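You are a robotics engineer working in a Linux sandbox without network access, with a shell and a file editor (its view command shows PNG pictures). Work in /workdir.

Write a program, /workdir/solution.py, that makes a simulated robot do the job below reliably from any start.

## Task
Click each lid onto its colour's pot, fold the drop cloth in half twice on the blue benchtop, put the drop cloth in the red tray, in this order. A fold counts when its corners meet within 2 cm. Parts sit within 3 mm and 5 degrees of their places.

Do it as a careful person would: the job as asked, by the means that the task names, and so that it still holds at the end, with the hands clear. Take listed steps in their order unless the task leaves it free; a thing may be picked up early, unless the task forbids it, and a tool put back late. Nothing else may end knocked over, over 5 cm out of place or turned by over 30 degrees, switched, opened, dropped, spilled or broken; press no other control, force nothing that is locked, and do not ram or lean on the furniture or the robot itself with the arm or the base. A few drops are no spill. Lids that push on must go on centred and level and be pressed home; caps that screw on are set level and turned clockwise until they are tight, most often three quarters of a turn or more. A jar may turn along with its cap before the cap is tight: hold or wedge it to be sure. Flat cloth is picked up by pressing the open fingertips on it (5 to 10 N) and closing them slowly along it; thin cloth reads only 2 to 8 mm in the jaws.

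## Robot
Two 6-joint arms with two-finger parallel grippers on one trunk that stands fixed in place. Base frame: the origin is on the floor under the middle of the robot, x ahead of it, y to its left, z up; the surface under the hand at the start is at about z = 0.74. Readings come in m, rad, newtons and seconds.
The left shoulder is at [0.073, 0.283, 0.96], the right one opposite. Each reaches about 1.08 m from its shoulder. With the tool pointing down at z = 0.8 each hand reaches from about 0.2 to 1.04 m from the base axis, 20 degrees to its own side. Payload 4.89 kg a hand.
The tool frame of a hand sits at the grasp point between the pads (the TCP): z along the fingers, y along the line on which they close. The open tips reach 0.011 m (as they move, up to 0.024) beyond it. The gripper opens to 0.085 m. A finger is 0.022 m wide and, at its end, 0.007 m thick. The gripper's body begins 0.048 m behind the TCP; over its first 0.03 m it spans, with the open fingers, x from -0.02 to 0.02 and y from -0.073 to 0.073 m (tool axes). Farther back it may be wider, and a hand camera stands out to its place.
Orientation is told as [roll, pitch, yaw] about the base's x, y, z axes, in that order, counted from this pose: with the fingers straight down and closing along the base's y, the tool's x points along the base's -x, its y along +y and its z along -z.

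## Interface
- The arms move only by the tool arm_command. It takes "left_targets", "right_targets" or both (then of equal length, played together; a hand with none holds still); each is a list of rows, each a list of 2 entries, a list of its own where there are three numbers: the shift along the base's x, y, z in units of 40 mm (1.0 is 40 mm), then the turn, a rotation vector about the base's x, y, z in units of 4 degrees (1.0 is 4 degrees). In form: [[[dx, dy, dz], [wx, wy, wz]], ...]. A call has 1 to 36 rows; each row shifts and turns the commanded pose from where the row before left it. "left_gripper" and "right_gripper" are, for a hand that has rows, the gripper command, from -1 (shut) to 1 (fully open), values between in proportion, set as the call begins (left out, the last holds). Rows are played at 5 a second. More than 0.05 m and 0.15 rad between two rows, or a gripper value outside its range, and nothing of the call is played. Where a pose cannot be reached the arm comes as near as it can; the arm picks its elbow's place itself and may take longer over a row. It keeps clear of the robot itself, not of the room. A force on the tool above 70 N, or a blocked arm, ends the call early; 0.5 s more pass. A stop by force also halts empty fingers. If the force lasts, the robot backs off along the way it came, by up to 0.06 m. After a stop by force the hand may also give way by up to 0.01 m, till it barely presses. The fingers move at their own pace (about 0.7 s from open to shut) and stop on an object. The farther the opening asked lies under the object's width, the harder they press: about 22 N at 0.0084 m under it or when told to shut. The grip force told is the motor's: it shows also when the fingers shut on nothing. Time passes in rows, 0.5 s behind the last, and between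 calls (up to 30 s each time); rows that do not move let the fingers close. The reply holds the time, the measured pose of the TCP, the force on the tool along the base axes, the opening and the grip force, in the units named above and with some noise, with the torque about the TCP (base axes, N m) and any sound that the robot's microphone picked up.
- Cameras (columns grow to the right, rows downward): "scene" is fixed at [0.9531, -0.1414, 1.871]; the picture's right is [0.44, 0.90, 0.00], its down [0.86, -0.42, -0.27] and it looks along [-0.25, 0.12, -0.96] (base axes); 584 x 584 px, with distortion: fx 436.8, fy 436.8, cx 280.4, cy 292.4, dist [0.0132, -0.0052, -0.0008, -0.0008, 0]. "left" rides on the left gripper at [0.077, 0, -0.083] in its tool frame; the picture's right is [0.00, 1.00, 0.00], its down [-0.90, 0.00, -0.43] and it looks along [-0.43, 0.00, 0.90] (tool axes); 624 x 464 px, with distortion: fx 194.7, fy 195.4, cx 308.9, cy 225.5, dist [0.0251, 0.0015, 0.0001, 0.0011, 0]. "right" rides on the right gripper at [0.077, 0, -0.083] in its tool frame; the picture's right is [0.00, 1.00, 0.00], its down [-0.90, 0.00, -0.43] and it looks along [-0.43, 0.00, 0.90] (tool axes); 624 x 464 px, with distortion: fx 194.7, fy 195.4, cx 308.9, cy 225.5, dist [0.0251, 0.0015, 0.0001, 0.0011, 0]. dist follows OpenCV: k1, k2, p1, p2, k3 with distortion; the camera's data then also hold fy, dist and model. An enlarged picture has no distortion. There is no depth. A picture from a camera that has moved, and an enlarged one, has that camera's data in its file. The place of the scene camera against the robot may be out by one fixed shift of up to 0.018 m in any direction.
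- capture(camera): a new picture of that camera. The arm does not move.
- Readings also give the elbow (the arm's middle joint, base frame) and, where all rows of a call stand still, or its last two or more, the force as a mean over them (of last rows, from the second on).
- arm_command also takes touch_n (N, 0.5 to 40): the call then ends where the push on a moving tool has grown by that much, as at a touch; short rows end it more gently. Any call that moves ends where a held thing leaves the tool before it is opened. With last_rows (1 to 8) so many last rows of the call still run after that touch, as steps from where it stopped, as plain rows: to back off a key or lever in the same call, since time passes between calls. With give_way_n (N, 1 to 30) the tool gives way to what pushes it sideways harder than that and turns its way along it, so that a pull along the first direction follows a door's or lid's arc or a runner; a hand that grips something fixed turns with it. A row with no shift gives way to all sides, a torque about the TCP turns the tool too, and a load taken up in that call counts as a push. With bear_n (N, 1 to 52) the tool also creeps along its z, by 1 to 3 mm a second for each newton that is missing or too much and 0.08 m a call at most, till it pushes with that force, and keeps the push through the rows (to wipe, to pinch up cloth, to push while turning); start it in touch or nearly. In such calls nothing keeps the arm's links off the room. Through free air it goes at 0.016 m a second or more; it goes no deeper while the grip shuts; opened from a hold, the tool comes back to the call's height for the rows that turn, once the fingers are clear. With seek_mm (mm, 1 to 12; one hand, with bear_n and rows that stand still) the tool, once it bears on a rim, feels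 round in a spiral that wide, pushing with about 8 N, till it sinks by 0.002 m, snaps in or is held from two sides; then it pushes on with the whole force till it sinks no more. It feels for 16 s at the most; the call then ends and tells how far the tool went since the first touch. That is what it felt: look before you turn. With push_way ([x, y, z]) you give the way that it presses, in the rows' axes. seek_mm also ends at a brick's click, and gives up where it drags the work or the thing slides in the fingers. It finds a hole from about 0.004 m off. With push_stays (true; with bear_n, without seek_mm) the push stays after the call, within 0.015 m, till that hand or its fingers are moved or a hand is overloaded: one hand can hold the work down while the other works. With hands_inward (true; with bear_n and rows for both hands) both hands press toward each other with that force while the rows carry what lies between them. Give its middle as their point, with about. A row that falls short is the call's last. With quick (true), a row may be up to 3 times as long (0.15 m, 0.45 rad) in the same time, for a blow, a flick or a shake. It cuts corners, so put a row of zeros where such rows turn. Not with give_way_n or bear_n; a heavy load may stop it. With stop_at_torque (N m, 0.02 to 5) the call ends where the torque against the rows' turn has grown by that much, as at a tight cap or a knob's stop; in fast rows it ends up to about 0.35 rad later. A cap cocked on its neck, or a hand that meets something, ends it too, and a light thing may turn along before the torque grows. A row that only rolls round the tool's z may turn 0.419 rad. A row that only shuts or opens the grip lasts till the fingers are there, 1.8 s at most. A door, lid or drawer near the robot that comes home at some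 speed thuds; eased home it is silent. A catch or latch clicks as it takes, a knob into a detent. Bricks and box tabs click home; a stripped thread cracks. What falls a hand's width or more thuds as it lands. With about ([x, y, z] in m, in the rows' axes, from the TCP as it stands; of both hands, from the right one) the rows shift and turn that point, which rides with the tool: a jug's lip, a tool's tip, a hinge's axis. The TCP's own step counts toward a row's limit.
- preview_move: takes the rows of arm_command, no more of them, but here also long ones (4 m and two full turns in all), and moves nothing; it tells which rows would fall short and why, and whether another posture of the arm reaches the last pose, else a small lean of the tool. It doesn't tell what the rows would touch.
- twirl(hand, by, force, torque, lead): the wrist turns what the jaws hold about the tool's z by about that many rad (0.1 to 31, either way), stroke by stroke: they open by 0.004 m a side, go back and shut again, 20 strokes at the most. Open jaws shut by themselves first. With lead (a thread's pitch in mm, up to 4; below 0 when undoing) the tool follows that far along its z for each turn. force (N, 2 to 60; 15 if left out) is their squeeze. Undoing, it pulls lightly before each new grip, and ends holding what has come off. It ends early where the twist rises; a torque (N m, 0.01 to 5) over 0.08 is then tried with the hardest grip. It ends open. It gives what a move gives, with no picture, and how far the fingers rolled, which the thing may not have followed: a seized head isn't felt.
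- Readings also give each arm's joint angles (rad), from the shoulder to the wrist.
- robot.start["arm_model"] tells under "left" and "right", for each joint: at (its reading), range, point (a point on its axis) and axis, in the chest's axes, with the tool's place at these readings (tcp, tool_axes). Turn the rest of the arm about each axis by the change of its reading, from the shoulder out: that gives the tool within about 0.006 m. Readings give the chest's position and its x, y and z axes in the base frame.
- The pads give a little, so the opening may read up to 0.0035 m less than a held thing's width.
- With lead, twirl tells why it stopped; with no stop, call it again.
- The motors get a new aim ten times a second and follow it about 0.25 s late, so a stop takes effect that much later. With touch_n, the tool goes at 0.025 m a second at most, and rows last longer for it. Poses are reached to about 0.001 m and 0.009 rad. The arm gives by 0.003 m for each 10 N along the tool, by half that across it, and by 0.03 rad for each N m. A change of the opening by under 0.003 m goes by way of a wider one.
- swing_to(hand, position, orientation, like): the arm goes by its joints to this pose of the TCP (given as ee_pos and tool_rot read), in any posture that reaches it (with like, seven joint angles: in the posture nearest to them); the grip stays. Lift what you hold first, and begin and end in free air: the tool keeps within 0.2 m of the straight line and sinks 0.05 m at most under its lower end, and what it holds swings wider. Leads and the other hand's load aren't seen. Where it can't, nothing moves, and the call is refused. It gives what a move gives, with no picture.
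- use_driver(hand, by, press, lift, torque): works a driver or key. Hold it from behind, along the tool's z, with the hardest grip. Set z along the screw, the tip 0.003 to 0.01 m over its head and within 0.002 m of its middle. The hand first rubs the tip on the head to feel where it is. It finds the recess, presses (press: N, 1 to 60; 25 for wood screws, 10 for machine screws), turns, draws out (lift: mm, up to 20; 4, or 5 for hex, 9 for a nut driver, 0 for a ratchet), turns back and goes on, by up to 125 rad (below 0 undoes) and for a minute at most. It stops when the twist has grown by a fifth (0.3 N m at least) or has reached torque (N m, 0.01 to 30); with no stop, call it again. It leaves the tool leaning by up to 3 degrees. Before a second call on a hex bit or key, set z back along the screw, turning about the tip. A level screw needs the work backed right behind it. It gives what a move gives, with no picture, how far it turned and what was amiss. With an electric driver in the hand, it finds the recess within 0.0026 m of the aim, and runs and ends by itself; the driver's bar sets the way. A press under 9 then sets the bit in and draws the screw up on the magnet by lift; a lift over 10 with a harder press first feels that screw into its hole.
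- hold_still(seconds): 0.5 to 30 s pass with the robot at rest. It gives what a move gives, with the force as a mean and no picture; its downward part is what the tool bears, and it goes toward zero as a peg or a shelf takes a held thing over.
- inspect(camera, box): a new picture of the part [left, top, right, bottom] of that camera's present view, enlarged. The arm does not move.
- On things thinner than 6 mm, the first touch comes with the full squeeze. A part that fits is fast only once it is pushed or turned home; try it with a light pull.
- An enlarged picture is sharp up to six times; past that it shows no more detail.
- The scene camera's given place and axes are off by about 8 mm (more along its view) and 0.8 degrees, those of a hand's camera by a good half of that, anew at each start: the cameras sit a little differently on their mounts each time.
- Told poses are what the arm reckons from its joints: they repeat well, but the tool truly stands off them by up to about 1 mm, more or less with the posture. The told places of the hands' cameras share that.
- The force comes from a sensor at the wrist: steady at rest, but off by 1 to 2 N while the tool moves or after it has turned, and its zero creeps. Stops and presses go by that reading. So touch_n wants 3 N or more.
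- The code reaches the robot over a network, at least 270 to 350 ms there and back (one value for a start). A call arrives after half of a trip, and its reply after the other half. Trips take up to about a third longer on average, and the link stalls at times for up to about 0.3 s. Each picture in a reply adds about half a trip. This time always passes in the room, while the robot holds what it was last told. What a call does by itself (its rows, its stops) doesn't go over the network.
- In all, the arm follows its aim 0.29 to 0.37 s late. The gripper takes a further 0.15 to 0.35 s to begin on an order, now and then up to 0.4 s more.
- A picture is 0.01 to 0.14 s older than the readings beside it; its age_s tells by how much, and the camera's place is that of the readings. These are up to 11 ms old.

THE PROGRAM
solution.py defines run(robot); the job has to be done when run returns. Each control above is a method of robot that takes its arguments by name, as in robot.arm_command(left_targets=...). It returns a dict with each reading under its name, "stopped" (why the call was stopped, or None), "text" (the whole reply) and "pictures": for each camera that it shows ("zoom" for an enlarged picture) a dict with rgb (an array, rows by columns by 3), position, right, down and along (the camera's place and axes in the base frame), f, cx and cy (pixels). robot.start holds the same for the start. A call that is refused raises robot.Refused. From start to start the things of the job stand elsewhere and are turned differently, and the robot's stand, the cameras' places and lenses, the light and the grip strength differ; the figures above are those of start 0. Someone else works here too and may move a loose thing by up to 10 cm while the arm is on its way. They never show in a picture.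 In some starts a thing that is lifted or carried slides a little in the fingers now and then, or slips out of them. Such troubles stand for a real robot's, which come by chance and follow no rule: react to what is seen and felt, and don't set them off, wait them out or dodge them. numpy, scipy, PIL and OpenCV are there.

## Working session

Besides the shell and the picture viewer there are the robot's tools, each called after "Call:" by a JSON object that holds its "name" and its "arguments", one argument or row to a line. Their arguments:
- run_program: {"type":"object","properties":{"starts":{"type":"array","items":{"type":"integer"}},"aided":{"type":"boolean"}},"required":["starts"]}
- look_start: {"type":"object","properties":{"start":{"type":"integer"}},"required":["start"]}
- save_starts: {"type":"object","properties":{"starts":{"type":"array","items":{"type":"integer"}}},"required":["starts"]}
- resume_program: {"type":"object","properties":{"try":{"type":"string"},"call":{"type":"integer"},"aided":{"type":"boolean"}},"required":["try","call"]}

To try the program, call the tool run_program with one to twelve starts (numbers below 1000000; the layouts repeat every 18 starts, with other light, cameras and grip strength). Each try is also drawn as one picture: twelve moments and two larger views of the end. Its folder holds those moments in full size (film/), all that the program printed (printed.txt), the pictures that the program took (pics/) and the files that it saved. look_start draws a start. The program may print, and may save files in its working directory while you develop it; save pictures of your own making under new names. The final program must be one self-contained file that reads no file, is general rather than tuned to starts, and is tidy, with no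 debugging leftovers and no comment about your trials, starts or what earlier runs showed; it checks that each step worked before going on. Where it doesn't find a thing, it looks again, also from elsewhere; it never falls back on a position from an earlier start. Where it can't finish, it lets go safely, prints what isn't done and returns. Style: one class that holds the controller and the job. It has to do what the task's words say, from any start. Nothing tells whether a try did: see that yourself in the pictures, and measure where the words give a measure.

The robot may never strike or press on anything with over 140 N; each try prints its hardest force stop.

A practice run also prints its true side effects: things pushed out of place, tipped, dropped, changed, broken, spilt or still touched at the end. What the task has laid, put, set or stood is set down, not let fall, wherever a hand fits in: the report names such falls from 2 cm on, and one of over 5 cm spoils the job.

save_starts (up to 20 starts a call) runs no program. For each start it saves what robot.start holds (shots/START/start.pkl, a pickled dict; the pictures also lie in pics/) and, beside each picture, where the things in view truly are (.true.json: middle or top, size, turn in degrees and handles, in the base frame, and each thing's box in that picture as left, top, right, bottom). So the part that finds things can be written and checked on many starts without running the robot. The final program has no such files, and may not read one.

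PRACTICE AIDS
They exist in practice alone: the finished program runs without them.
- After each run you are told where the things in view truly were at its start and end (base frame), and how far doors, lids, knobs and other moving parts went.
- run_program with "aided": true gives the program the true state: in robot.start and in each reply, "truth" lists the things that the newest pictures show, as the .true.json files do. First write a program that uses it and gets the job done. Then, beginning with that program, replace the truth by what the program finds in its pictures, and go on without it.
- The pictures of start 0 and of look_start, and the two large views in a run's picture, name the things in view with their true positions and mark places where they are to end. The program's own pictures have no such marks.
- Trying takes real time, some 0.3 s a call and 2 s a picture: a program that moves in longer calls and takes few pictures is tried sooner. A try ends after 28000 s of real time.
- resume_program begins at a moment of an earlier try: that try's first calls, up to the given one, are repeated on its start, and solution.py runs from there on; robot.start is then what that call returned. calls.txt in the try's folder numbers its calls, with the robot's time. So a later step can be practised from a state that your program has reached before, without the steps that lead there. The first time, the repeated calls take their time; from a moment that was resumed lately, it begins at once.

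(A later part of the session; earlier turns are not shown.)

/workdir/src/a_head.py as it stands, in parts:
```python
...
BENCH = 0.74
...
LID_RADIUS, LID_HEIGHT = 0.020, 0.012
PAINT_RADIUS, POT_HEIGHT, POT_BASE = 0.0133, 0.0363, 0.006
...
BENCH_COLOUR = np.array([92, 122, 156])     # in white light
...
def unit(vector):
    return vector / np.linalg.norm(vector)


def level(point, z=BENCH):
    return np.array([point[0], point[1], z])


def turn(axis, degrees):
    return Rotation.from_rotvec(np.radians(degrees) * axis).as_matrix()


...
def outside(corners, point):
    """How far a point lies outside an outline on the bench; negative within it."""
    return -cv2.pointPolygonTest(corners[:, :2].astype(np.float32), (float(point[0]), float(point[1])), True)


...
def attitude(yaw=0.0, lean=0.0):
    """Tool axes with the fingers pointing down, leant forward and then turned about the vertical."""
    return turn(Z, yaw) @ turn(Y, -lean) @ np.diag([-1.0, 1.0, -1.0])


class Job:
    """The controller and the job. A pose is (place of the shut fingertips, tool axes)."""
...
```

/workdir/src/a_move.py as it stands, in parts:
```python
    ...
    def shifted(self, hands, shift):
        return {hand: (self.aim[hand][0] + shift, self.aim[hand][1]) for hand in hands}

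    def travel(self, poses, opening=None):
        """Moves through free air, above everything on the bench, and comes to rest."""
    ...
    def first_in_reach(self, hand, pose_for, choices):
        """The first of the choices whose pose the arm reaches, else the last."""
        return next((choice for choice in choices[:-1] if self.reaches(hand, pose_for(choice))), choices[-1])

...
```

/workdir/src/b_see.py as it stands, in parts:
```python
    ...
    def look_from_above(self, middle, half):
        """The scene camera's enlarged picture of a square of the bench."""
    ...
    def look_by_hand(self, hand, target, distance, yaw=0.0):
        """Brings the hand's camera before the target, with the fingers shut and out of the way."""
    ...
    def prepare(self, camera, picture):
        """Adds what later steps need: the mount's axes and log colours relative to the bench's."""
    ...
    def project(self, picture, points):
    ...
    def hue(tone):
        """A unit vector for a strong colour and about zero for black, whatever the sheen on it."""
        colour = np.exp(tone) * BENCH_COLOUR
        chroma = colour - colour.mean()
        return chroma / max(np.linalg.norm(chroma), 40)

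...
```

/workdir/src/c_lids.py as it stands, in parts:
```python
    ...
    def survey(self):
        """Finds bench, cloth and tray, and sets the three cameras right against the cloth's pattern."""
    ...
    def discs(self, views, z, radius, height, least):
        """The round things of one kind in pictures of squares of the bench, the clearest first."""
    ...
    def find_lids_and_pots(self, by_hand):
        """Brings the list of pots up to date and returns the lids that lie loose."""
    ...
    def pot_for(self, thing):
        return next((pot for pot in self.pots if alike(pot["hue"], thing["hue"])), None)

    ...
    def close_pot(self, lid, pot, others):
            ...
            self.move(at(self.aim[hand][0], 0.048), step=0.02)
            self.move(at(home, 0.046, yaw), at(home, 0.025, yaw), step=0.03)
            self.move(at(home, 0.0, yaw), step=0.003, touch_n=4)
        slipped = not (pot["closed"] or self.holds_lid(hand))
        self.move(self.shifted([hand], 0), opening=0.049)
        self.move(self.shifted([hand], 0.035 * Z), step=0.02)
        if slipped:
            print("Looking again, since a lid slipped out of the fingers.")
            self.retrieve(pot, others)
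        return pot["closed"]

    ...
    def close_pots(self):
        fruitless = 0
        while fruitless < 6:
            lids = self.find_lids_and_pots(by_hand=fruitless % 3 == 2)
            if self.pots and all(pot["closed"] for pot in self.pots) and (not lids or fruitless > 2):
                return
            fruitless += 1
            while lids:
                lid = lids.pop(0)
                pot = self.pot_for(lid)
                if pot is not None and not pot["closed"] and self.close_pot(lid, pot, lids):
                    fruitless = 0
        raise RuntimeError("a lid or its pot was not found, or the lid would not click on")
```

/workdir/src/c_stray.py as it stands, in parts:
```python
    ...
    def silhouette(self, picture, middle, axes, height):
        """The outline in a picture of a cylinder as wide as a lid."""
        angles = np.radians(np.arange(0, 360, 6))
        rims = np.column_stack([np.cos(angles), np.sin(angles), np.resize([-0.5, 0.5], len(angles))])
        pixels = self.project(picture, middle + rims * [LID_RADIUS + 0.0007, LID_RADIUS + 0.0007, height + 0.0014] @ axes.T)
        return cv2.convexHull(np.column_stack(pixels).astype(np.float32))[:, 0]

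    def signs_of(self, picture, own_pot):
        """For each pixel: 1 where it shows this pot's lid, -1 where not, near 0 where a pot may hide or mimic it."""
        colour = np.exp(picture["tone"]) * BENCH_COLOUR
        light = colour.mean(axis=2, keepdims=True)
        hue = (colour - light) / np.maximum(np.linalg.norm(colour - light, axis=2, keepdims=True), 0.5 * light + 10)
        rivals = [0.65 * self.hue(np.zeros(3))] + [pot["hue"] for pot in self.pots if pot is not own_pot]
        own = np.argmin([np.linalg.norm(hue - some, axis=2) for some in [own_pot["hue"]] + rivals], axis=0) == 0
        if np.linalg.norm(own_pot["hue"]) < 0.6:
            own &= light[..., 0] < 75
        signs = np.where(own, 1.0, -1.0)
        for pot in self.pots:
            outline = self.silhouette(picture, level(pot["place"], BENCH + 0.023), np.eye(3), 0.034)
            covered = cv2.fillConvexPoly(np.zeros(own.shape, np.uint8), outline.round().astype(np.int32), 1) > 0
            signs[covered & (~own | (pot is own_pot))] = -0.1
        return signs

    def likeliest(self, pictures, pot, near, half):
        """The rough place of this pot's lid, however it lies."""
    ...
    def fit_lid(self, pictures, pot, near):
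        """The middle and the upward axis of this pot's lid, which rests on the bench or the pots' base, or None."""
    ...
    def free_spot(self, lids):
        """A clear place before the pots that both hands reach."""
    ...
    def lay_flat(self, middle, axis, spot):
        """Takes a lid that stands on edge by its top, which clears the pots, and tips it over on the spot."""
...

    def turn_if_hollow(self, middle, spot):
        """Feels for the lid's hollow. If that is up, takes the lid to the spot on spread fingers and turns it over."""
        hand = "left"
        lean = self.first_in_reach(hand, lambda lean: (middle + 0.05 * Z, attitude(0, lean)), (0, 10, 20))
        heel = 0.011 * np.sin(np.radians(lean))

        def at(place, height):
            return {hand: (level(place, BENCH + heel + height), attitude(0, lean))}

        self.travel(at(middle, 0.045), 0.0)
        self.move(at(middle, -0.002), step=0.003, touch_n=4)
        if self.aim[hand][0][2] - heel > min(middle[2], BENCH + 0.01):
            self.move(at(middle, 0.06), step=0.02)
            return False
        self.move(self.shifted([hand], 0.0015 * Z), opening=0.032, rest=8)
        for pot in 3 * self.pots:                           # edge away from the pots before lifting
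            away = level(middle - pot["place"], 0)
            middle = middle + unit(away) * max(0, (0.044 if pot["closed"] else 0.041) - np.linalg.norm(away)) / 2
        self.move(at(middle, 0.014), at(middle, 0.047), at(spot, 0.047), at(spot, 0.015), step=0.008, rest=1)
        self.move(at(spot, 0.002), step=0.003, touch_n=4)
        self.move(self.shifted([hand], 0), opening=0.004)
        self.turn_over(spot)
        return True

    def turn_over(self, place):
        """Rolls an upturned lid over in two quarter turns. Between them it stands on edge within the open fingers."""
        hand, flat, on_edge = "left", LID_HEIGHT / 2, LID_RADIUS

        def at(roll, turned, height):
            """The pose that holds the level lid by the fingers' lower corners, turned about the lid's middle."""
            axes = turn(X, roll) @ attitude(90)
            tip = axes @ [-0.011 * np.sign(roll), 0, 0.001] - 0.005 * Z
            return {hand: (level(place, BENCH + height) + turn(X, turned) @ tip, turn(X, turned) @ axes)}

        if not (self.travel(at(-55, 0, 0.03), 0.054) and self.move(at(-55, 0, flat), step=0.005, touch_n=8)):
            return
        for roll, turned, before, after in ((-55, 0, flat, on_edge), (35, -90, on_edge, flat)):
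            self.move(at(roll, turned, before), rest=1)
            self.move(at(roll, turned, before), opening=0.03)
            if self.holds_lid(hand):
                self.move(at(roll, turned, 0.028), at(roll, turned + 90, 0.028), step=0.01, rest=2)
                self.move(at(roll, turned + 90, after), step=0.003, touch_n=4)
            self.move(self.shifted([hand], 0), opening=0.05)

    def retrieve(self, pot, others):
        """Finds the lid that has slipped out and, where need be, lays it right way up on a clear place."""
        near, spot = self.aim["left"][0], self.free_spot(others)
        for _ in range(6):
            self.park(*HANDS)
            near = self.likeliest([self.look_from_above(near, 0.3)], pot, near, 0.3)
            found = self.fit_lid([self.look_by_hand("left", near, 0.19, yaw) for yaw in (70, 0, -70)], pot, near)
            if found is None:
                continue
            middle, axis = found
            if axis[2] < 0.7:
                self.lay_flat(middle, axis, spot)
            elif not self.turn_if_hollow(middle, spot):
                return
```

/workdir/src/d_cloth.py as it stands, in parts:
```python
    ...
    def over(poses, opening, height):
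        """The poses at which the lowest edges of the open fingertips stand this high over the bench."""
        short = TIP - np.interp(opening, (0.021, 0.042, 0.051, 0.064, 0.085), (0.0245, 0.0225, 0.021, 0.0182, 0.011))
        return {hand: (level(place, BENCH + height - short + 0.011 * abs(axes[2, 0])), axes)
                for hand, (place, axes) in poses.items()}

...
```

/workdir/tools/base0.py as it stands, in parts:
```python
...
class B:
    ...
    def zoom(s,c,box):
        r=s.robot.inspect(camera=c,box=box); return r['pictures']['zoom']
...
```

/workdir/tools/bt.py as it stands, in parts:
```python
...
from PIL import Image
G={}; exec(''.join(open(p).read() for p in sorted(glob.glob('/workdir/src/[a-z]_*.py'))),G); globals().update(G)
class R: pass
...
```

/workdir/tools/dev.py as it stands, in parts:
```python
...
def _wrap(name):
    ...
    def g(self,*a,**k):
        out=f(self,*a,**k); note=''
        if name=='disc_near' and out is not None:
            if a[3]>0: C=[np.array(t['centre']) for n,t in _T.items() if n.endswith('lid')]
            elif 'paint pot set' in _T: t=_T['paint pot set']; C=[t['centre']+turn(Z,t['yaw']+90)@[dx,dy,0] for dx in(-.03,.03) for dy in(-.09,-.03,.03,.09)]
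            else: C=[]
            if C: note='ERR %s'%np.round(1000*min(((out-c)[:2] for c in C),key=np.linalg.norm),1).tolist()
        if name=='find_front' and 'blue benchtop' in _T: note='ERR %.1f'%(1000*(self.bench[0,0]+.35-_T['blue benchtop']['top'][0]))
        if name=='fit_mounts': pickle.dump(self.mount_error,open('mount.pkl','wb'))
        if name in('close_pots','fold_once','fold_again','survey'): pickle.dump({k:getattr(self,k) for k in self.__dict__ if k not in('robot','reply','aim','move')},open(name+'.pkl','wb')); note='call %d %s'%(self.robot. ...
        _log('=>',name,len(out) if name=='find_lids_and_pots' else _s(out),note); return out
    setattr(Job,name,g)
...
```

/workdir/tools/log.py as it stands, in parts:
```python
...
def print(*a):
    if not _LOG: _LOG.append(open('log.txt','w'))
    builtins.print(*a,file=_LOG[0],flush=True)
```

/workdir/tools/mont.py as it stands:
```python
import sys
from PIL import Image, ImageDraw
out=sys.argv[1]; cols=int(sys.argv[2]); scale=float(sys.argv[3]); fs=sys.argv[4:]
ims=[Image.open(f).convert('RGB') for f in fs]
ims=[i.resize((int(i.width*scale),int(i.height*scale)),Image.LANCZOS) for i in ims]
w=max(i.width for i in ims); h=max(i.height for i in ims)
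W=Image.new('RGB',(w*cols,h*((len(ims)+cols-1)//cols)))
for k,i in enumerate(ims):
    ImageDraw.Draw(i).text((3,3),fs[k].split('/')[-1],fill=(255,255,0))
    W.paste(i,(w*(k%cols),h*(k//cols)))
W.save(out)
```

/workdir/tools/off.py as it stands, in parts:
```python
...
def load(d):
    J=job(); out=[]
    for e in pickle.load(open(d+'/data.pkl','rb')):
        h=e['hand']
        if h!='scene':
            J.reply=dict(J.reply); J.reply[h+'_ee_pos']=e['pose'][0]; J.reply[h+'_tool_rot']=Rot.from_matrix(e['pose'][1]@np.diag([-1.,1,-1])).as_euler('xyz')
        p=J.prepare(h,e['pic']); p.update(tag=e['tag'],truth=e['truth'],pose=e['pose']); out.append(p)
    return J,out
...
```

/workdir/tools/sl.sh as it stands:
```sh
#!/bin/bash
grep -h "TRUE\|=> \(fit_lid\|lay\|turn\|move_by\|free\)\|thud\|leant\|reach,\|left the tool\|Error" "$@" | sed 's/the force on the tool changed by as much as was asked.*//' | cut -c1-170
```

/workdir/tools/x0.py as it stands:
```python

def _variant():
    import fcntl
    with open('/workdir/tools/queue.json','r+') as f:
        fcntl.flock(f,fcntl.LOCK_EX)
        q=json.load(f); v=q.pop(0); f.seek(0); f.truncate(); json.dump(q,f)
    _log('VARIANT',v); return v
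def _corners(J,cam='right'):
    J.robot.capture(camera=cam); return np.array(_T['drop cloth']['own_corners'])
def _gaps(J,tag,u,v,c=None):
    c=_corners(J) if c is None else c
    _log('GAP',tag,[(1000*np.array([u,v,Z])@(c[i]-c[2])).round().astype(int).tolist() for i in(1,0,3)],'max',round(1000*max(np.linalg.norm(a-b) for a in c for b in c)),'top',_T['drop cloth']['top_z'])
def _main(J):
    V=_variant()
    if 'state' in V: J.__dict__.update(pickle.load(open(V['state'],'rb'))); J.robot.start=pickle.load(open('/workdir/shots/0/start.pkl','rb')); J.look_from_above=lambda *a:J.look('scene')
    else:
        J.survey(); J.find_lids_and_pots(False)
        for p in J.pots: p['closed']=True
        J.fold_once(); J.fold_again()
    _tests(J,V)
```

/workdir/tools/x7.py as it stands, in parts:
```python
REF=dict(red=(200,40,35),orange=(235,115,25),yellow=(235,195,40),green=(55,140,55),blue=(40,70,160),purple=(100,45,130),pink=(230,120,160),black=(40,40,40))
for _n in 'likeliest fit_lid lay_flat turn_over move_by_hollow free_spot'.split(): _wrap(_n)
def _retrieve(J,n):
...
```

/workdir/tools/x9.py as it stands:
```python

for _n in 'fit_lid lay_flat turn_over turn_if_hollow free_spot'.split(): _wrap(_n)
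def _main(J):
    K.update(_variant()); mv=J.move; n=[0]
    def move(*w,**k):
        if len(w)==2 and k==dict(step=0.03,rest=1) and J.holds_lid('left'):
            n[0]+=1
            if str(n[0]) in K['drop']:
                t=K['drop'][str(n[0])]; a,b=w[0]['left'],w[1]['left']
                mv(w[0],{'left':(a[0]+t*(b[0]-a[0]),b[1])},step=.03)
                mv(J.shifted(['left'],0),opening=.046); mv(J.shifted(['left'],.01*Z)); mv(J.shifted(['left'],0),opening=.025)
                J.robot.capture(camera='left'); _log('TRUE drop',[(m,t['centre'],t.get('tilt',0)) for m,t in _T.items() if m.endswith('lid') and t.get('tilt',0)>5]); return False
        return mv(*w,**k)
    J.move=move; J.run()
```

Call:
{"name": "run_program", "arguments": {
  "starts": [255,273,258,260,263,268],
  "aided": true
}}

```text
start 255: the program ran to its end; ended at 380 s after 204 calls; force stops 0; side effects: none; picture: runs/069_start255/film.png
truly, at the start (base frame, m): red pot lid middle [0.689, 0.402, 0.746], turned 82.0 degrees; orange pot lid middle [0.714, 0.278, 0.746], turned -178.0 degrees; yellow pot lid middle [0.73, 0.563, 0.746], turned 91.0 degrees; green pot lid middle [0.81, 0.42, 0.746], turned 16.0 degrees; blue pot lid middle [0.893, 0.595, 0.746], turned 149.0 degrees; purple pot lid middle [0.81, 0.294, 0.746], turned 0.0 degrees; pink pot lid middle [0.78, 0.498, 0.746], turned -158.0 degrees; black pot lid middle [0.658, 0.166, 0.746], turned 108.0 degrees; drop cloth middle [0.863, 0.008, 0.741], its own corners [[0.706, 0.201, 0.741], [0.721, -0.196, 0.741], [1.018, -0.181, 0.741], [1.003, 0.206, 0.741]], 100% lying open; blue benchtop top [0.985, 0.05, 0.74], turned 0.0 degrees; cloth tray top [0.959, -0.366, 0.744], turned -94.0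 degrees
truly, at the end (base frame, m): red pot lid middle [0.885, 0.475, 0.774], turned 75.0 degrees; orange pot lid middle [0.807, 0.314, 0.754], turned -173.0 degrees; yellow pot lid middle [0.885, 0.355, 0.774], turned 91.0 degrees; green pot lid middle [0.885, 0.295, 0.774], turned 15.0 degrees; blue pot lid middle [0.945, 0.475, 0.774], turned 149.0 degrees; purple pot lid middle [0.811, 0.29, 0.746], turned 0.0 degrees; pink pot lid middle [0.945, 0.355, 0.774], turned -154.0 degrees; black pot lid middle [0.945, 0.295, 0.774], turned 107.0 degrees; drop cloth middle [0.863, 0.008, 0.741], its own corners [[0.706, 0.201, 0.741], [0.721, -0.196, 0.741], [1.018, -0.181, 0.741], [1.003, 0.206, 0.741]], 100% lying open; blue benchtop top [0.985, 0.05, 0.74], turned 0.0 degrees; cloth tray top [0.959, -0.366, 0.744], turned -94.0 degrees
Looking again, since a lid slipped out of the fingers.
Not done: click the lids on; fold the cloth; fold it a second time; put it in the tray. Reason: a lid or its pot was not found, or the lid would not click on.

start 273: the program ran to its end; ended at 820 s after 416 calls; force stops 0; side effects: none; picture: runs/069_start273/film.png
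truly, at the start (base frame, m): red pot lid middle [0.689, 0.402, 0.746], turned 82.0 degrees; orange pot lid middle [0.714, 0.278, 0.746], turned -178.0 degrees; yellow pot lid middle [0.73, 0.563, 0.746], turned 91.0 degrees; green pot lid middle [0.81, 0.42, 0.746], turned 16.0 degrees; blue pot lid middle [0.893, 0.595, 0.746], turned 149.0 degrees; purple pot lid middle [0.81, 0.294, 0.746], turned 0.0 degrees; pink pot lid middle [0.78, 0.498, 0.746], turned -158.0 degrees; black pot lid middle [0.658, 0.166, 0.746], turned 108.0 degrees; drop cloth middle [0.863, 0.008, 0.741], its own corners [[0.706, 0.201, 0.741], [0.721, -0.196, 0.741], [1.018, -0.181, 0.741], [1.003, 0.206, 0.741]], 100% lying open; blue benchtop top [0.985, 0.05, 0.74], turned 0.0 degrees; cloth tray top [0.959, -0.366, 0.744], turned -94.0 degrees
truly, at the end (base frame, m): red pot lid middle [0.886, 0.476, 0.774], turned 83.0 degrees; orange pot lid middle [0.886, 0.416, 0.774], turned -125.0 degrees; yellow pot lid middle [0.887, 0.356, 0.774], turned 92.0 degrees; green pot lid middle [0.887, 0.296, 0.774], turned 16.0 degrees; blue pot lid middle [0.946, 0.477, 0.774], turned 128.0 degrees; purple pot lid middle [0.946, 0.417, 0.774], turned 4.0 degrees; pink pot lid middle [0.947, 0.357, 0.774], turned -157.0 degrees; black pot lid middle [0.712, 0.273, 0.746], turned -94.0 degrees; drop cloth middle [0.863, 0.008, 0.741], its own corners [[0.707, 0.201, 0.741], [0.721, -0.196, 0.741], [1.018, -0.181, 0.741], [1.001, 0.208, 0.741]], 100% lying open; blue benchtop top [0.985, 0.05, 0.74], turned 0.0 degrees; cloth tray top [0.959, -0.366, 0.744], turned -94.0 degrees
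Looking again, since a lid slipped out of the fingers.
Looking again, since a lid slipped out of the fingers.
Not done: click the lids on; fold the cloth; fold it a second time; put it in the tray. Reason: a lid or its pot was not found, or the lid would not click on.

start 258: the program ran to its end; ended at 816 s after 447 calls; force stops 0; side effects: none; picture: runs/069_start258/film.png
truly, at the start (base frame, m): red pot lid middle [0.958, 0.501, 0.746], turned -121.0 degrees; orange pot lid middle [0.794, 0.367, 0.746], turned 89.0 degrees; yellow pot lid middle [0.735, 0.36, 0.746], turned 92.0 degrees; green pot lid middle [0.788, 0.285, 0.746], turned -145.0 degrees; blue pot lid middle [0.789, 0.167, 0.746], turned 76.0 degrees; purple pot lid middle [0.708, 0.227, 0.746], turned -22.0 degrees; pink pot lid middle [0.785, 0.428, 0.746], turned -6.0 degrees; black pot lid middle [0.662, 0.347, 0.746], turned 48.0 degrees; drop cloth middle [0.903, -0.096, 0.741], its own corners [[0.735, 0.087, 0.741], [0.773, -0.308, 0.741], [1.069, -0.276, 0.741], [1.031, 0.11, 0.741]], 100% lying open; blue benchtop top [0.985, -0.05, 0.74], turned 0.0 degrees; cloth tray top [0.873, -0.472, 0.744], turned -88.0 degrees; red tray middle [0.873, -0.472, 0.755], turned -88.0 degrees
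truly, at the end (base frame, m): red pot lid middle [0.885, 0.382, 0.774], turned -122.0 degrees; orange pot lid middle [0.882, 0.322, 0.774], turned 36.0 degrees; yellow pot lid middle [0.879, 0.262, 0.774], turned 97.0 degrees; green pot lid middle [0.846, 0.248, 0.759], turned 178.0 degrees; blue pot lid middle [0.945, 0.379, 0.774], turned 73.0 degrees; purple pot lid middle [0.942, 0.319, 0.774], turned -28.0 degrees; pink pot lid middle [0.939, 0.259, 0.774], turned -9.0 degrees; black pot lid middle [0.77, 0.255, 0.746], turned 129.0 degrees; drop cloth middle [0.903, -0.096, 0.741], its own corners [[0.735, 0.087, 0.741], [0.773, -0.308, 0.741], [1.069, -0.276, 0.741], [1.031, 0.11, 0.741]], 100% lying open; blue benchtop top [0.985, -0.05, 0.74], turned 0.0 degrees; cloth tray top [0.873, -0.472, 0.744], turned -88.0 degrees
Looking again, since a lid slipped out of the fingers.
Looking again, since a lid slipped out of the fingers.
Not done: click the lids on; fold the cloth; fold it a second time; put it in the tray. Reason: a lid or its pot was not found, or the lid would not click on.

start 260: the program ran to its end; ended at 687 s after 331 calls; force stops 0; side effects: none; picture: runs/069_start260/film.png
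truly, at the start (base frame, m): red pot lid middle [0.75, 0.335, 0.746], turned 8.0 degrees; orange pot lid middle [0.667, 0.346, 0.746], turned 110.0 degrees; yellow pot lid middle [0.639, 0.487, 0.746], turned -50.0 degrees; green pot lid middle [0.744, 0.454, 0.746], turned 30.0 degrees; blue pot lid middle [0.719, 0.536, 0.746], turned 115.0 degrees; purple pot lid middle [0.684, 0.255, 0.746], turned 57.0 degrees; pink pot lid middle [0.924, 0.596, 0.746], turned 174.0 degrees; black pot lid middle [0.599, 0.23, 0.746], turned 4.0 degrees; drop cloth middle [0.764, 0.006, 0.741], its own corners [[0.602, 0.194, 0.741], [0.628, -0.202, 0.741], [0.925, -0.178, 0.741], [0.898, 0.208, 0.741]], 100% lying open; blue benchtop top [0.935, 0.05, 0.74], turned 0.0 degrees; cloth tray top [0.785, -0.374, 0.744], turned -104.0 degrees
truly, at the end (base frame, m): red pot lid middle [0.835, 0.48, 0.774], turned 8.0 degrees; orange pot lid middle [0.835, 0.42, 0.774], turned 110.0 degrees; yellow pot lid middle [0.835, 0.36, 0.774], turned -49.0 degrees; green pot lid middle [0.835, 0.3, 0.774], turned 30.0 degrees; blue pot lid middle [0.895, 0.48, 0.774], turned -33.0 degrees; purple pot lid middle [0.895, 0.42, 0.774], turned 42.0 degrees; pink pot lid middle [0.895, 0.36, 0.774], turned 174.0 degrees; black pot lid middle [0.895, 0.3, 0.774], turned 44.0 degrees; drop cloth middle [0.781, -0.365, 0.747], its own corners [[0.701, -0.279, 0.75], [0.703, -0.273, 0.746], [0.701, -0.275, 0.745], [0.707, -0.279, 0.753]], 27% lying open; blue benchtop top [0.935, 0.05, 0.74], turned 0.0 degrees; cloth tray top [0.786, -0.374, 0.744], turned -104.0 degrees
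Looking again, since a lid slipped out of the fingers.
The lids are on, and the cloth lies folded twice in the tray.

start 263: the program ran to its end; ended at 563 s after 291 calls; force stops 0; side effects: none; picture: runs/069_start263/film.png
truly, at the start (base frame, m): red pot lid middle [0.76, 0.223, 0.746], turned 19.0 degrees; orange pot lid middle [0.807, 0.299, 0.746], turned -18.0 degrees; yellow pot lid middle [0.677, 0.225, 0.746], turned -80.0 degrees; green pot lid middle [0.687, 0.435, 0.746], turned -104.0 degrees; blue pot lid middle [0.664, 0.297, 0.746], turned -4.0 degrees; purple pot lid middle [0.744, 0.308, 0.746], turned -179.0 degrees; pink pot lid middle [0.785, 0.443, 0.746], turned -18.0 degrees; black pot lid middle [0.789, 0.529, 0.746], turned 45.0 degrees; drop cloth middle [0.85, -0.028, 0.741], its own corners [[0.687, 0.16, 0.741], [0.715, -0.236, 0.741], [1.011, -0.212, 0.741], [0.984, 0.174, 0.741]], 100% lying open; blue benchtop top [0.985, 0.0, 0.74], turned 0.0 degrees; cloth tray top [0.845, -0.408, 0.744], turned -114.0 degrees; paint pot set middle [0.915, 0.335, 0.758], turned -90.0 degrees
truly, at the end (base frame, m): red pot lid middle [0.883, 0.424, 0.774], turned 19.0 degrees; orange pot lid middle [0.882, 0.364, 0.774], turned -19.0 degrees; yellow pot lid middle [0.882, 0.304, 0.774], turned -80.0 degrees; green pot lid middle [0.882, 0.244, 0.774], turned -104.0 degrees; blue pot lid middle [0.943, 0.424, 0.774], turned -5.0 degrees; purple pot lid middle [0.942, 0.364, 0.774], turned -179.0 degrees; pink pot lid middle [0.942, 0.304, 0.774], turned -47.0 degrees; black pot lid middle [0.942, 0.244, 0.774], turned 44.0 degrees; drop cloth middle [0.846, -0.402, 0.747], its own corners [[0.782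, -0.301, 0.749], [0.785, -0.298, 0.747], [0.785, -0.301, 0.745], [0.785, -0.306, 0.752]], 27% lying open; blue benchtop top [0.985, 0.0, 0.74], turned 0.0 degrees; cloth tray top [0.845, -0.408, 0.744], turned -114.0 degrees
Looking again, since a lid slipped out of the fingers.
The lids are on, and the cloth lies folded twice in the tray.

start 268: the program ran to its end; ended at 543 s after 296 calls; force stops 0; side effects: none; picture: runs/069_start268/film.png
truly, at the start (base frame, m): red pot lid middle [0.755, 0.17, 0.746], turned 15.0 degrees; orange pot lid middle [0.613, 0.212, 0.746], turned -37.0 degrees; yellow pot lid middle [0.673, 0.071, 0.746], turned -12.0 degrees; green pot lid middle [0.853, 0.376, 0.746], turned 32.0 degrees; blue pot lid middle [0.65, 0.139, 0.746], turned -169.0 degrees; purple pot lid middle [0.747, 0.067, 0.746], turned 25.0 degrees; pink pot lid middle [0.677, 0.398, 0.746], turned 114.0 degrees; black pot lid middle [0.771, 0.346, 0.746], turned 65.0 degrees; drop cloth middle [0.784, -0.201, 0.741], its own corners [[0.62, -0.014, 0.741], [0.65, -0.41, 0.741], [0.946, -0.384, 0.741], [0.917, 0.002, 0.741]], 100% lying open; blue benchtop top [0.935, -0.15, 0.74], turned 0.0 degrees; cloth tray top [0.762, -0.546, 0.744], turned -91.0 degrees; paint pot set middle [0.865, 0.185, 0.758], turned -90.0 degrees; red tray middle [0.762, -0.546, 0.755], turned -91.0 degrees
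truly, at the end (base frame, m): red pot lid middle [0.833, 0.28, 0.774], turned 14.0 degrees; orange pot lid middle [0.834, 0.22, 0.774], turned -25.0 degrees; yellow pot lid middle [0.834, 0.16, 0.774], turned -12.0 degrees; green pot lid middle [0.834, 0.1, 0.774], turned 28.0 degrees; blue pot lid middle [0.893, 0.28, 0.774], turned -171.0 degrees; purple pot lid middle [0.894, 0.22, 0.774], turned 25.0 degrees; pink pot lid middle [0.894, 0.16, 0.774], turned 113.0 degrees; black pot lid middle [0.894, 0.1, 0.774], turned 65.0 degrees; drop cloth middle [0.756, -0.546, 0.748], its own corners [[0.655, -0.479, 0.748], [0.666, -0.468, 0.746], [0.664, -0.472, 0.745], [0.662, -0.477, 0.753]], 26% lying open; blue benchtop top [0.935, -0.15, 0.74], turned 0.0 degrees; cloth tray top [0.763, -0.546, 0.744], turned -91.0 degrees; red tray middle [0.763, -0.546, 0.755], turned -91.0 degrees
Looking again, since a lid slipped out of the fingers.
Looking again, since a lid slipped out of the fingers.
The lids are on, and the cloth lies folded twice in the tray.
```

```bash
cd /workdir && for d in runs/068*; do echo $d; tools/sl.sh $d/log.txt | grep -v "turn_over None\|free_spot" | head -24; done; python3 tools/tr.py 068 | cut -c1-200
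```

```text
runs/068*
grep: runs/068*/log.txt: No such file or directory
```

```bash
cd /workdir && for s in 255 273 258; do d=runs/069_start$s; echo $d; grep -h "TRUE\|=> \(fit_lid\|lay\|turn_if\|close_pot \|find_lids\)\|thud\|leant\|reach,\|left the tool\|Error" $d/log.txt | cut -c1-130 | sed 's/=> //; s/close_pot/cp/; s/find_lids_and_pots/FIND/' | tr '\n' ';' ; echo; done; ./py tools/mont.py /tmp/m.png 3 0.7 $(for s in 255 273 258; do ls runs/069_start$s/pics/*zoom.png | tail -2 | head -1; done)
```

```text
runs/069_start255
FIND 8 ;cp True ;cp False ;56 102.7  l n12 [0.8633, 0.378, 0.8119] F[0.2, 0.1, 0.0] g0 op 0.0248 stopped in row 11 (left hand): the held thing left the tool;;fit_lid [[0.8063, 0.318, 0.7546], [0.2178, 0.411, 0.8853]] ;turn_if_hollow False ;cp False ;cp True ;cp True ;cp True ;cp False ;cp True ;FIND 2 ;cp True ;cp False ;FIND 1 ;cp False ;FIND 1 ;cp False ;FIND 1 ;cp False ;FIND 1 ;cp False ;FIND 1 ;cp False ;FIND 1 ;cp False ;
runs/069_start273
FIND 8 ;TRUE drop [('purple pot lid', [0.914, 0.39, 0.752], 180)];fit_lid [[0.9145, 0.3889, 0.7589], [0.5325, -0.2195, 0.8175]] ;turn_if_hollow True ;fit_lid [[0.704, 0.2257, 0.746], [-0.0, 0.0003, 1.0]] ;turn_if_hollow False ;cp False ;cp True ;cp False ;cp True ;TRUE drop [('black pot lid', [0.943, 0.214, 0.747], 177)];fit_lid [[0.9449, 0.2128, 0.7461], [0.0041, -0.0017, 1.0]] ;turn_if_hollow True ;fit_lid [[0.7093, 0.2342, 0.7664], [0.1064, -0.9905, 0.0867]] ;lay_flat None ;fit_lid [[0.7084, 0.2562, 0.756], [0.5189, 0.0708, 0.8519]] ;turn_if_hollow False ;cp False ;cp True ;cp True ;FIND 3 ;cp True ;cp False ;FIND 1 ;FIND 2 ;cp True ;cp False ;FIND 2 ;cp True ;cp False ;FIND 1 ;cp False ;FIND 1 ;cp False ;FIND 1 ;cp False ;FIND 1 ;cp False ;FIND 1 ;cp False ;FIND 1 ;cp False ;
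runs/069_start258
FIND 8 ;cp True ;cp False ;TRUE drop [('green pot lid', [0.844, 0.252, 0.75], 11)];fit_lid [[0.8446, 0.2527, 0.7532], [0.0005, 0.3808, 0.9247]] ;turn_if_hollow False ;cp False ;cp True ;cp True ;cp True ;cp True ;TRUE drop [('green pot lid', [0.843, 0.252, 0.75], 11), ('black pot lid', [0.833, 0.254, 0.76], 11)];fit_lid [[0.8443, 0.2548, 0.7609], [0.8977, -0.4373, 0.0545]] ;lay_flat None ;fit_lid [[0.8429, 0.2534, 0.7603], [0.8608, -0.5059, 0.0556]] ;lay_flat None ;fit_lid [[0.8437, 0.2544, 0.7604], [0.8837, -0.4625, 0.0717]] ;lay_flat None ;fit_lid [[0.8435, 0.2549, 0.7604], [0.8857, -0.46, 0.0628]] ;lay_flat None ;fit_lid [[0.8432, 0.2537, 0.7604], [0.8712, -0.4841, 0.0821]] ;lay_flat None ;fit_lid [[0.8426, 0.2536, 0.7603], [0.8695, -0.4903, 0.0601]] ;lay_flat None ;cp False ;FIND 2 ;cp True ;cp False ;FIND 2 ;cp False ;cp False ;FIND 2 ;cp False ;cp False ;FIND 2 ;cp False ;cp False ;FIND 1 ;cp False ;FIND 2 ;cp False ;cp False ;FIND 1 ;cp False ;
```

View /tmp/m.png

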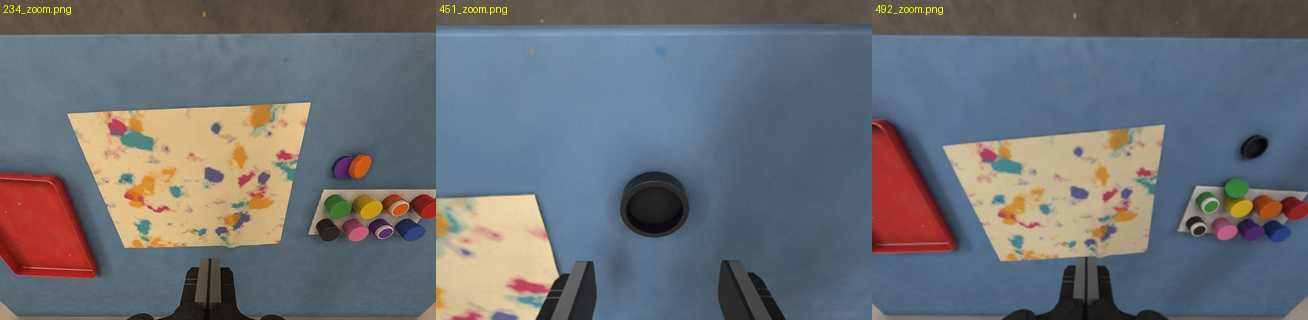

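```bash
cd /workdir && grep -n -B9 "fit_lid \[\[0.7093" runs/069_start273/log.txt | grep inspect; grep -n -B9 "fit_lid \[\[0.8443" runs/069_start258/log.txt | grep inspect;  ls runs/069_start273/pics/*zoom.png | sed 's/.*\///; s/_zoom.png//' | tr '\n' ' '; echo; grep -c . runs/069_start273/calls.txt; cat runs/069_start273/pics/451_zoom.json | head -c 700; ls tools; grep -n "inspect\|capture" runs/069_start273/log.txt | awk '{printf "%d:%s ",NR,$1}' | sed 's/[0-9]*:\([0-9]* \)/\1/g'
```

```text
179-161 inspect scene 
181-164 inspect left 
183-167 inspect left 
185-170 inspect left 
173-145 inspect scene 
175-148 inspect left 
177-151 inspect left 
179-154 inspect left 
004 008 011 015 021 024 028 034 035 039 054 059 062 066 094 097 101 104 113 119 128 131 137 146 160 164 167 170 194 198 201 204 217 221 224 227 235 240 249 254 262 263 266 271 280 282 283 284 285 289 294 302 307 308 311 316 325 330 341 342 345 350 361 362 365 370 382 385 388 394 404 405 408 414 424 425 428 434 445 448 451 457 
416
{"position": [0.6154, 0.2718, 0.8877], "right": [0.0037, 1.0, 0.0015], "down": [0.7933, -0.0038, 0.6089], "along": [0.6089, -0.001, -0.7933], "f": 404.8, "cx": 306.5, "cy": 317.0, "age_s": 0.02}base0.py
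bt.py
cl.py
dev.py
e1.py
e10.py
e11.py
e12.py
e13.py
e14.py
e2.py
e3.py
e4.py
e5.py
e6.py
e7.py
e8.py
e9.py
f2.py
layouts.py
log.py
mont.py
off.py
pr.sh
queue.json
reach.py
res.sh
sel.py
sl.sh
st.py
sum.sh
tr.py
x0.py
x1.py
x2.py
x3.py
x4.py
x5.py
x6.py
x7.py
x8.py
x9.py
1:2 2:3 3:4 4:7 5:10 6:13 7:17 8:20 9:23 10:25 11:26 12:27 13:28 14:29 15:32 16:40 17:44 18:47 19:50 20:53 21:74 22:77 23:80 24:83 25:90 26:95 27:103 28:106 29:111 30:119 31:127 32:131 33:134 34:137 35:140 36:161 37:164 38:167 39:170 40:182 41:185 42:188 43:191 44:198 45:203 46:211 47:216 48:223 49:224 50:227 51:232 52:240 53:242 54:243 55:244 56:245 57:248 58:253 59:261 60:265 61:266 62:269 63:274 64:282 65:287 66:297 67:298 68:301 69:306 70:316 71:317 72:320 73:325 74:336 75:339 76:342 77:347 78:357 79:358 80:361 81:366 82:376 83:377 84:380 85:385 86:396 87:399 88:402 89:407 
```

```bash
cd /workdir && cat > tools/st2.py <<'E'
import sys,glob,pickle,time,json,re,numpy as np,cv2
from PIL import Image
G={}; exec(''.join(open(p).read() for p in sorted(glob.glob('/workdir/src/[a-z]_*.py'))),G); globals().update(G)
REF=dict(red=(200,40,35),orange=(235,115,25),yellow=(235,195,40),green=(55,140,55),blue=(40,70,160),purple=(100,45,130),pink=(230,120,160),black=(40,40,40))
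class R: pass
tiles=[]
for s,n,calls in(('273','black',(134,164,185)),('258','black',(148,)),('255','orange',None),('258','green',None)):
    d='/workdir/runs/069_start'+s; r=R(); r.start=pickle.load(open('/workdir/shots/0/start.pkl','rb')); J=Job(r); J.__dict__.update(pickle.load(open(d+'/survey.pkl','rb')))
    L=[l.split() for l in open(d+'/log.txt')]; I=[(int(l[0]),l[2]) for l in L if len(l)>2 and l[1]=='inspect']; F=sorted(glob.glob(d+'/pics/*zoom.png'))
    def pic(k):
        j=json.load(open(F[k][:-3]+'json')); j={a:np.array(b) if isinstance(b,list) else b for a,b in j.items()}; j['rgb']=np.array(Image.open(F[k]).convert('RGB'))
        p=J.prepare(I[k][1],j)
        if I[k][1]!='scene': p['mount']=np.array([j['right'],j['down'],j['along']]).T@np.array([[0,1,0],[-.903,0,-.43],[-.43,0,.903]])
        return p
    sq=[J.bench[0]+part*(J.bench[1]-J.bench[0])+.24*X for part in(.8,.5)]
    J.pots=[dict(x,closed=False) for x in J.discs([(pic(7),sq[0]),(pic(8),sq[1])],BENCH+POT_HEIGHT,PAINT_RADIUS,0,.7) if outside(J.cloth,x['place'])>0]
    h=J.hue(np.log(np.array(REF[n])/BENCH_COLOUR)); pot=min(J.pots,key=lambda p:np.linalg.norm(p['hue']-h))
    if calls is None: calls=[I[[k for k in range(10,len(I)) if I[k][1]=='scene'][0]+1][0]]
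    for c in calls:
        k=[a for a,_ in I].index(c); pics=[pic(k+i) for i in range(3)]; p=pics[1]; c0=level(p['position']+.19*attitude(0,20)[:,2])
        f=J.fit_lid(pics,pot,c0); print(s,n,c,len(J.pots),np.round(pot['hue'],2),None if f is None else np.round(f,3).tolist()); row=[]
        for p in pics:
            im=np.array(p['rgb']); raw=im.copy(); sg=J.signs_of(p,pot); im[sg>0]=(255,0,255); im[(sg<0)&(sg>-.5)]//=2
            if f is not None:
                w=np.cross(Z,f[1])+1e-9; o=J.silhouette(p,f[0],turn(unit(w),np.degrees(np.arccos(f[1][2]))),LID_HEIGHT); cv2.polylines(im,[o.round().astype(np.int32)],True,(0,255,255),1)
            x,y=[int(a) for a in J.project(p,c0)]; row+=[cv2.getRectSubPix(a,(130,130),(x,y)) for a in(raw,im)]
        tiles.append(np.hstack(row))
cv2.imwrite('/tmp/m.png',np.vstack([np.hstack(tiles[i:i+2]) for i in range(0,len(tiles),2)])[...,::-1])
E
./py tools/st2.py
```

```text
273 black 134 7 [-0.05 -0.04  0.1 ] [[0.945, 0.213, 0.746], [0.002, -0.002, 1.0]]
273 black 164 7 [-0.05 -0.04  0.1 ] [[0.708, 0.234, 0.766], [0.1, -0.992, 0.083]]
273 black 185 7 [-0.05 -0.04  0.1 ] [[0.709, 0.256, 0.756], [0.498, 0.126, 0.858]]
258 black 148 8 [-0.06 -0.04  0.11] [[0.843, 0.255, 0.761], [-0.921, 0.376, 0.101]]
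255 orange 63 8 [ 0.72 -0.02 -0.7 ] [[0.807, 0.318, 0.754], [0.166, 0.367, 0.915]]
258 green 68 8 [-0.46  0.81 -0.35] [[0.845, 0.253, 0.753], [0.008, 0.393, 0.92]]
```

View /tmp/m.png

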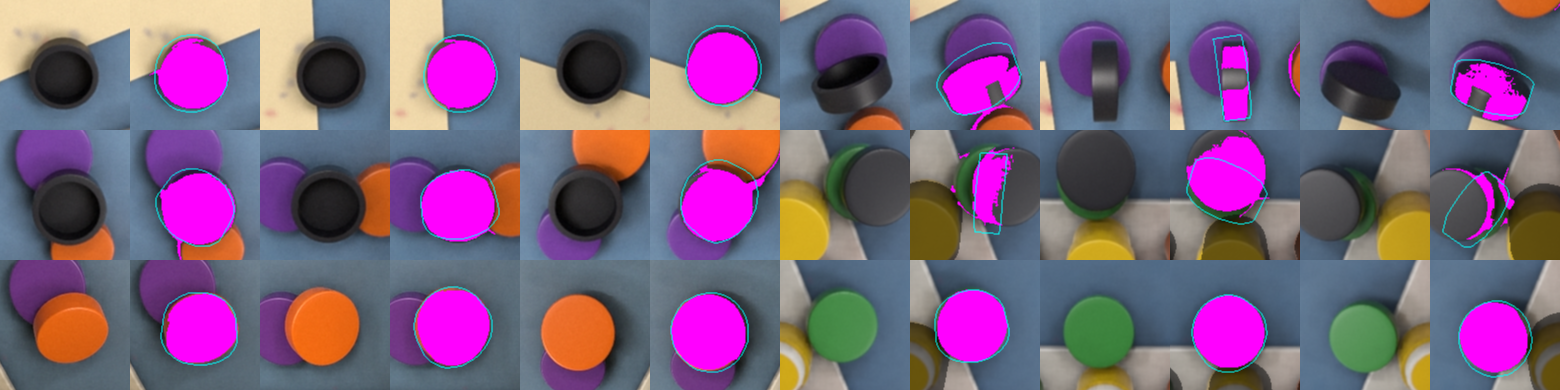

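```bash
cd /workdir && python3 - <<'E'
p='src/c_stray.py'; s=open(p).read()
s=s.replace("own &= light[..., 0] < 75","own &= light[..., 0] < 100")
a=s.index("    def turn_if_hollow("); b=s.index("    def turn_over(")
s=s[:a]+'''    def set_right(self, middle, axis, spot, others):
        """Feels how the lid lies. True if flat and right way up. Else it is drawn off what it leans on or,
        with its hollow up, taken to the spot on spread fingers and turned over."""
        hand = "left"
        lean = self.first_in_reach(hand, lambda lean: (middle + 0.05 * Z, attitude(0, lean)), (0, 10, 20))
        heel = 0.011 * np.sin(np.radians(lean))

        def at(place, height):
            return {hand: (level(place, BENCH + heel + height), attitude(0, lean))}

        self.travel(at(middle, 0.045), 0.0)
        self.move(at(middle, -0.002), step=0.003, touch_n=4)
        felt = self.aim[hand][0][2] - heel - BENCH
        if felt > LID_HEIGHT + 0.002:
            offsets = [level(middle - thing["place"], 0) for thing in self.pots + others]
            away = level(axis, 0) + sum(0.001 * offset / (offset @ offset + 1e-4) ** 1.5 for offset in offsets)
            self.move(self.shifted([hand], 0.035 * unit(away)), step=0.004, bear_n=4, push_way=[0, 0, -1], touch_n=6)
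            return False
        if felt > min(middle[2] - BENCH, LID_HEIGHT - 0.002):
            return True
        self.move(self.shifted([hand], 0.0015 * Z), opening=0.032, rest=8)
        for pot in 3 * self.pots:                           # edge away from the pots before lifting
            away = level(middle - pot["place"], 0)
            middle = middle + unit(away) * max(0, (0.044 if pot["closed"] else 0.041) - np.linalg.norm(away)) / 2
        self.move(at(middle, 0.014), at(middle, 0.047), at(spot, 0.047), at(spot, 0.015), step=0.008, rest=1)
        self.move(at(spot, 0.002), step=0.003, touch_n=4)
        self.move(self.shifted([hand], 0), opening=0.004)
        self.turn_over(spot)
        return False

'''+s[b:]
a=s.index("    def retrieve(")
s=s[:a]+'''    def retrieve(self, pot, near):
        """Finds this pot's lid however it lies and, where need be, lays it flat and right way up."""
        for _ in range(5):
            others = [lid for lid in self.find_lids_and_pots(by_hand=False) if self.pot_for(lid) is not pot]
            near = self.likeliest([self.look_from_above(near, 0.35)], pot, near, 0.35)
            found = self.fit_lid([self.look_by_hand("left", near, 0.19, yaw) for yaw in (70, 0, -70)], pot, near)
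            if found is None:
                return
            (middle, axis), spot = found, self.free_spot(others)
            if axis[2] < 0.7:
                self.lay_flat(middle, axis, spot)
            elif self.set_right(middle, axis, spot, others):
                return

'''
open(p,'w').write(s)
p='src/c_lids.py'; s=open(p).read()
s=s.replace("self.retrieve(pot, others)","self.retrieve(pot, self.aim[hand][0])")
s=s.replace('''                    fruitless = 0
        raise''','''                    fruitless = 0
            if fruitless in (2, 4):
                for pot in [pot for pot in self.pots if not pot["closed"]]:
                    self.retrieve(pot, pot["place"])
        raise''')
open(p,'w').write(s)
for p in('tools/x7.py','tools/x9.py'):
    s=open(p).read().replace('turn_if_hollow','set_right').replace('move_by_hollow','set_right'); open(p,'w').write(s)
E
./py tools/st2.py; ./py tools/st.py | grep black; grep -n "arm_command" runs/069_start255/calls.txt | sed -n 25,34p; grep "TRUE drop" -B2 runs/069_start258/log.txt | cut -c1-60;  grep " 10[0-4]\.[0-9] s" runs/069_start255/calls.txt; grep -n "=> close_pot True" -B12 runs/069_start273/log.txt | grep snap | head -2 | cut -c1-200
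```

```text
273 black 134 7 [-0.05 -0.04  0.1 ] [[0.945, 0.212, 0.746], [0.0, -0.0, 1.0]]
273 black 164 7 [-0.05 -0.04  0.1 ] [[0.706, 0.234, 0.766], [0.039, -0.998, 0.059]]
273 black 185 7 [-0.05 -0.04  0.1 ] [[0.708, 0.256, 0.758], [0.509, 0.01, 0.861]]
258 black 148 8 [-0.06 -0.04  0.11] [[0.834, 0.254, 0.76], [-0.714, -0.228, 0.662]]
255 orange 63 8 [ 0.72 -0.02 -0.7 ] [[0.807, 0.318, 0.754], [0.166, 0.367, 0.915]]
258 green 68 8 [-0.46  0.81 -0.35] [[0.845, 0.253, 0.753], [0.008, 0.393, 0.92]]
247 black tilt 180 rough [ 4. -6. 12.] fit ([1.7, -1.0, 0.0], 0, -92) 1.2s
51:51 93.3 s arm_command
53:53 95.4 s arm_command
54:54 98.0 s arm_command
55:55 99.7 s arm_command
56:56 102.7 s arm_command
57:57 104.4 s arm_command
58:58 105.8 s arm_command
59:59 110.1 s arm_command
62:62 116.2 s arm_command
65:65 120.9 s arm_command
60 100.8  l n1 [0.8346, 0.2512, 0.8213] F[-0.3, -0.5, -0.2] 
61 capture left 
TRUE drop [('green pot lid', [0.844, 0.252, 0.75], 11)]
--
140 242.9  l n1 [0.8634, 0.2505, 0.8227] F[0.1, -0.1, -0.5] 
141 capture left 
TRUE drop [('green pot lid', [0.843, 0.252, 0.75], 11), ('bl
56 102.7 s arm_command
57 104.4 s arm_command
108-98 197.4 {'touch_n': 15} l n10 [0.9402, 0.3542, 0.7943] F[-1.2, -0.6, 13.5] g35 op 0.0396 heard: snap 
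129-114 226.5 {'touch_n': 15} l n9 [0.8799, 0.4743, 0.7942] F[0.1, -0.3, 3.1] g34 op 0.0396 heard: snap stopped in row 9 (left hand): the force on the tool changed by as much as was asked; the command
```

```bash
cd /workdir && python3 - <<'E'
s=open('/workdir/tools/x9.py').read()
s=s.replace("K.update(_variant()); mv","K.update(_pick(J)); mv")
s+='''
def _pick(J):
    b=[t for t in J.robot.start['truth'] if t['name']=='drop cloth'][0]['centre']
    v={} if abs(b[0]-.863)+abs(b[1]-.008)<.003 else _variant()
    return {'drop':v.get('drop',{})}
'''
open('/workdir/tools/x9.py','w').write(s)
E
echo '[{"drop":{"2":0.4,"7":0.65}},{"drop":{"1":0.35,"6":0.75}},{"drop":{"2":0.5,"7":0.55}},{"drop":{"1":0.45,"5":0.95}},{"drop":{"3":0.3,"8":0.8}}]' > tools/queue.json; ./mk tools/dev.py tools/x0.py tools/x9.py
```

```text
1149 solution.py
```

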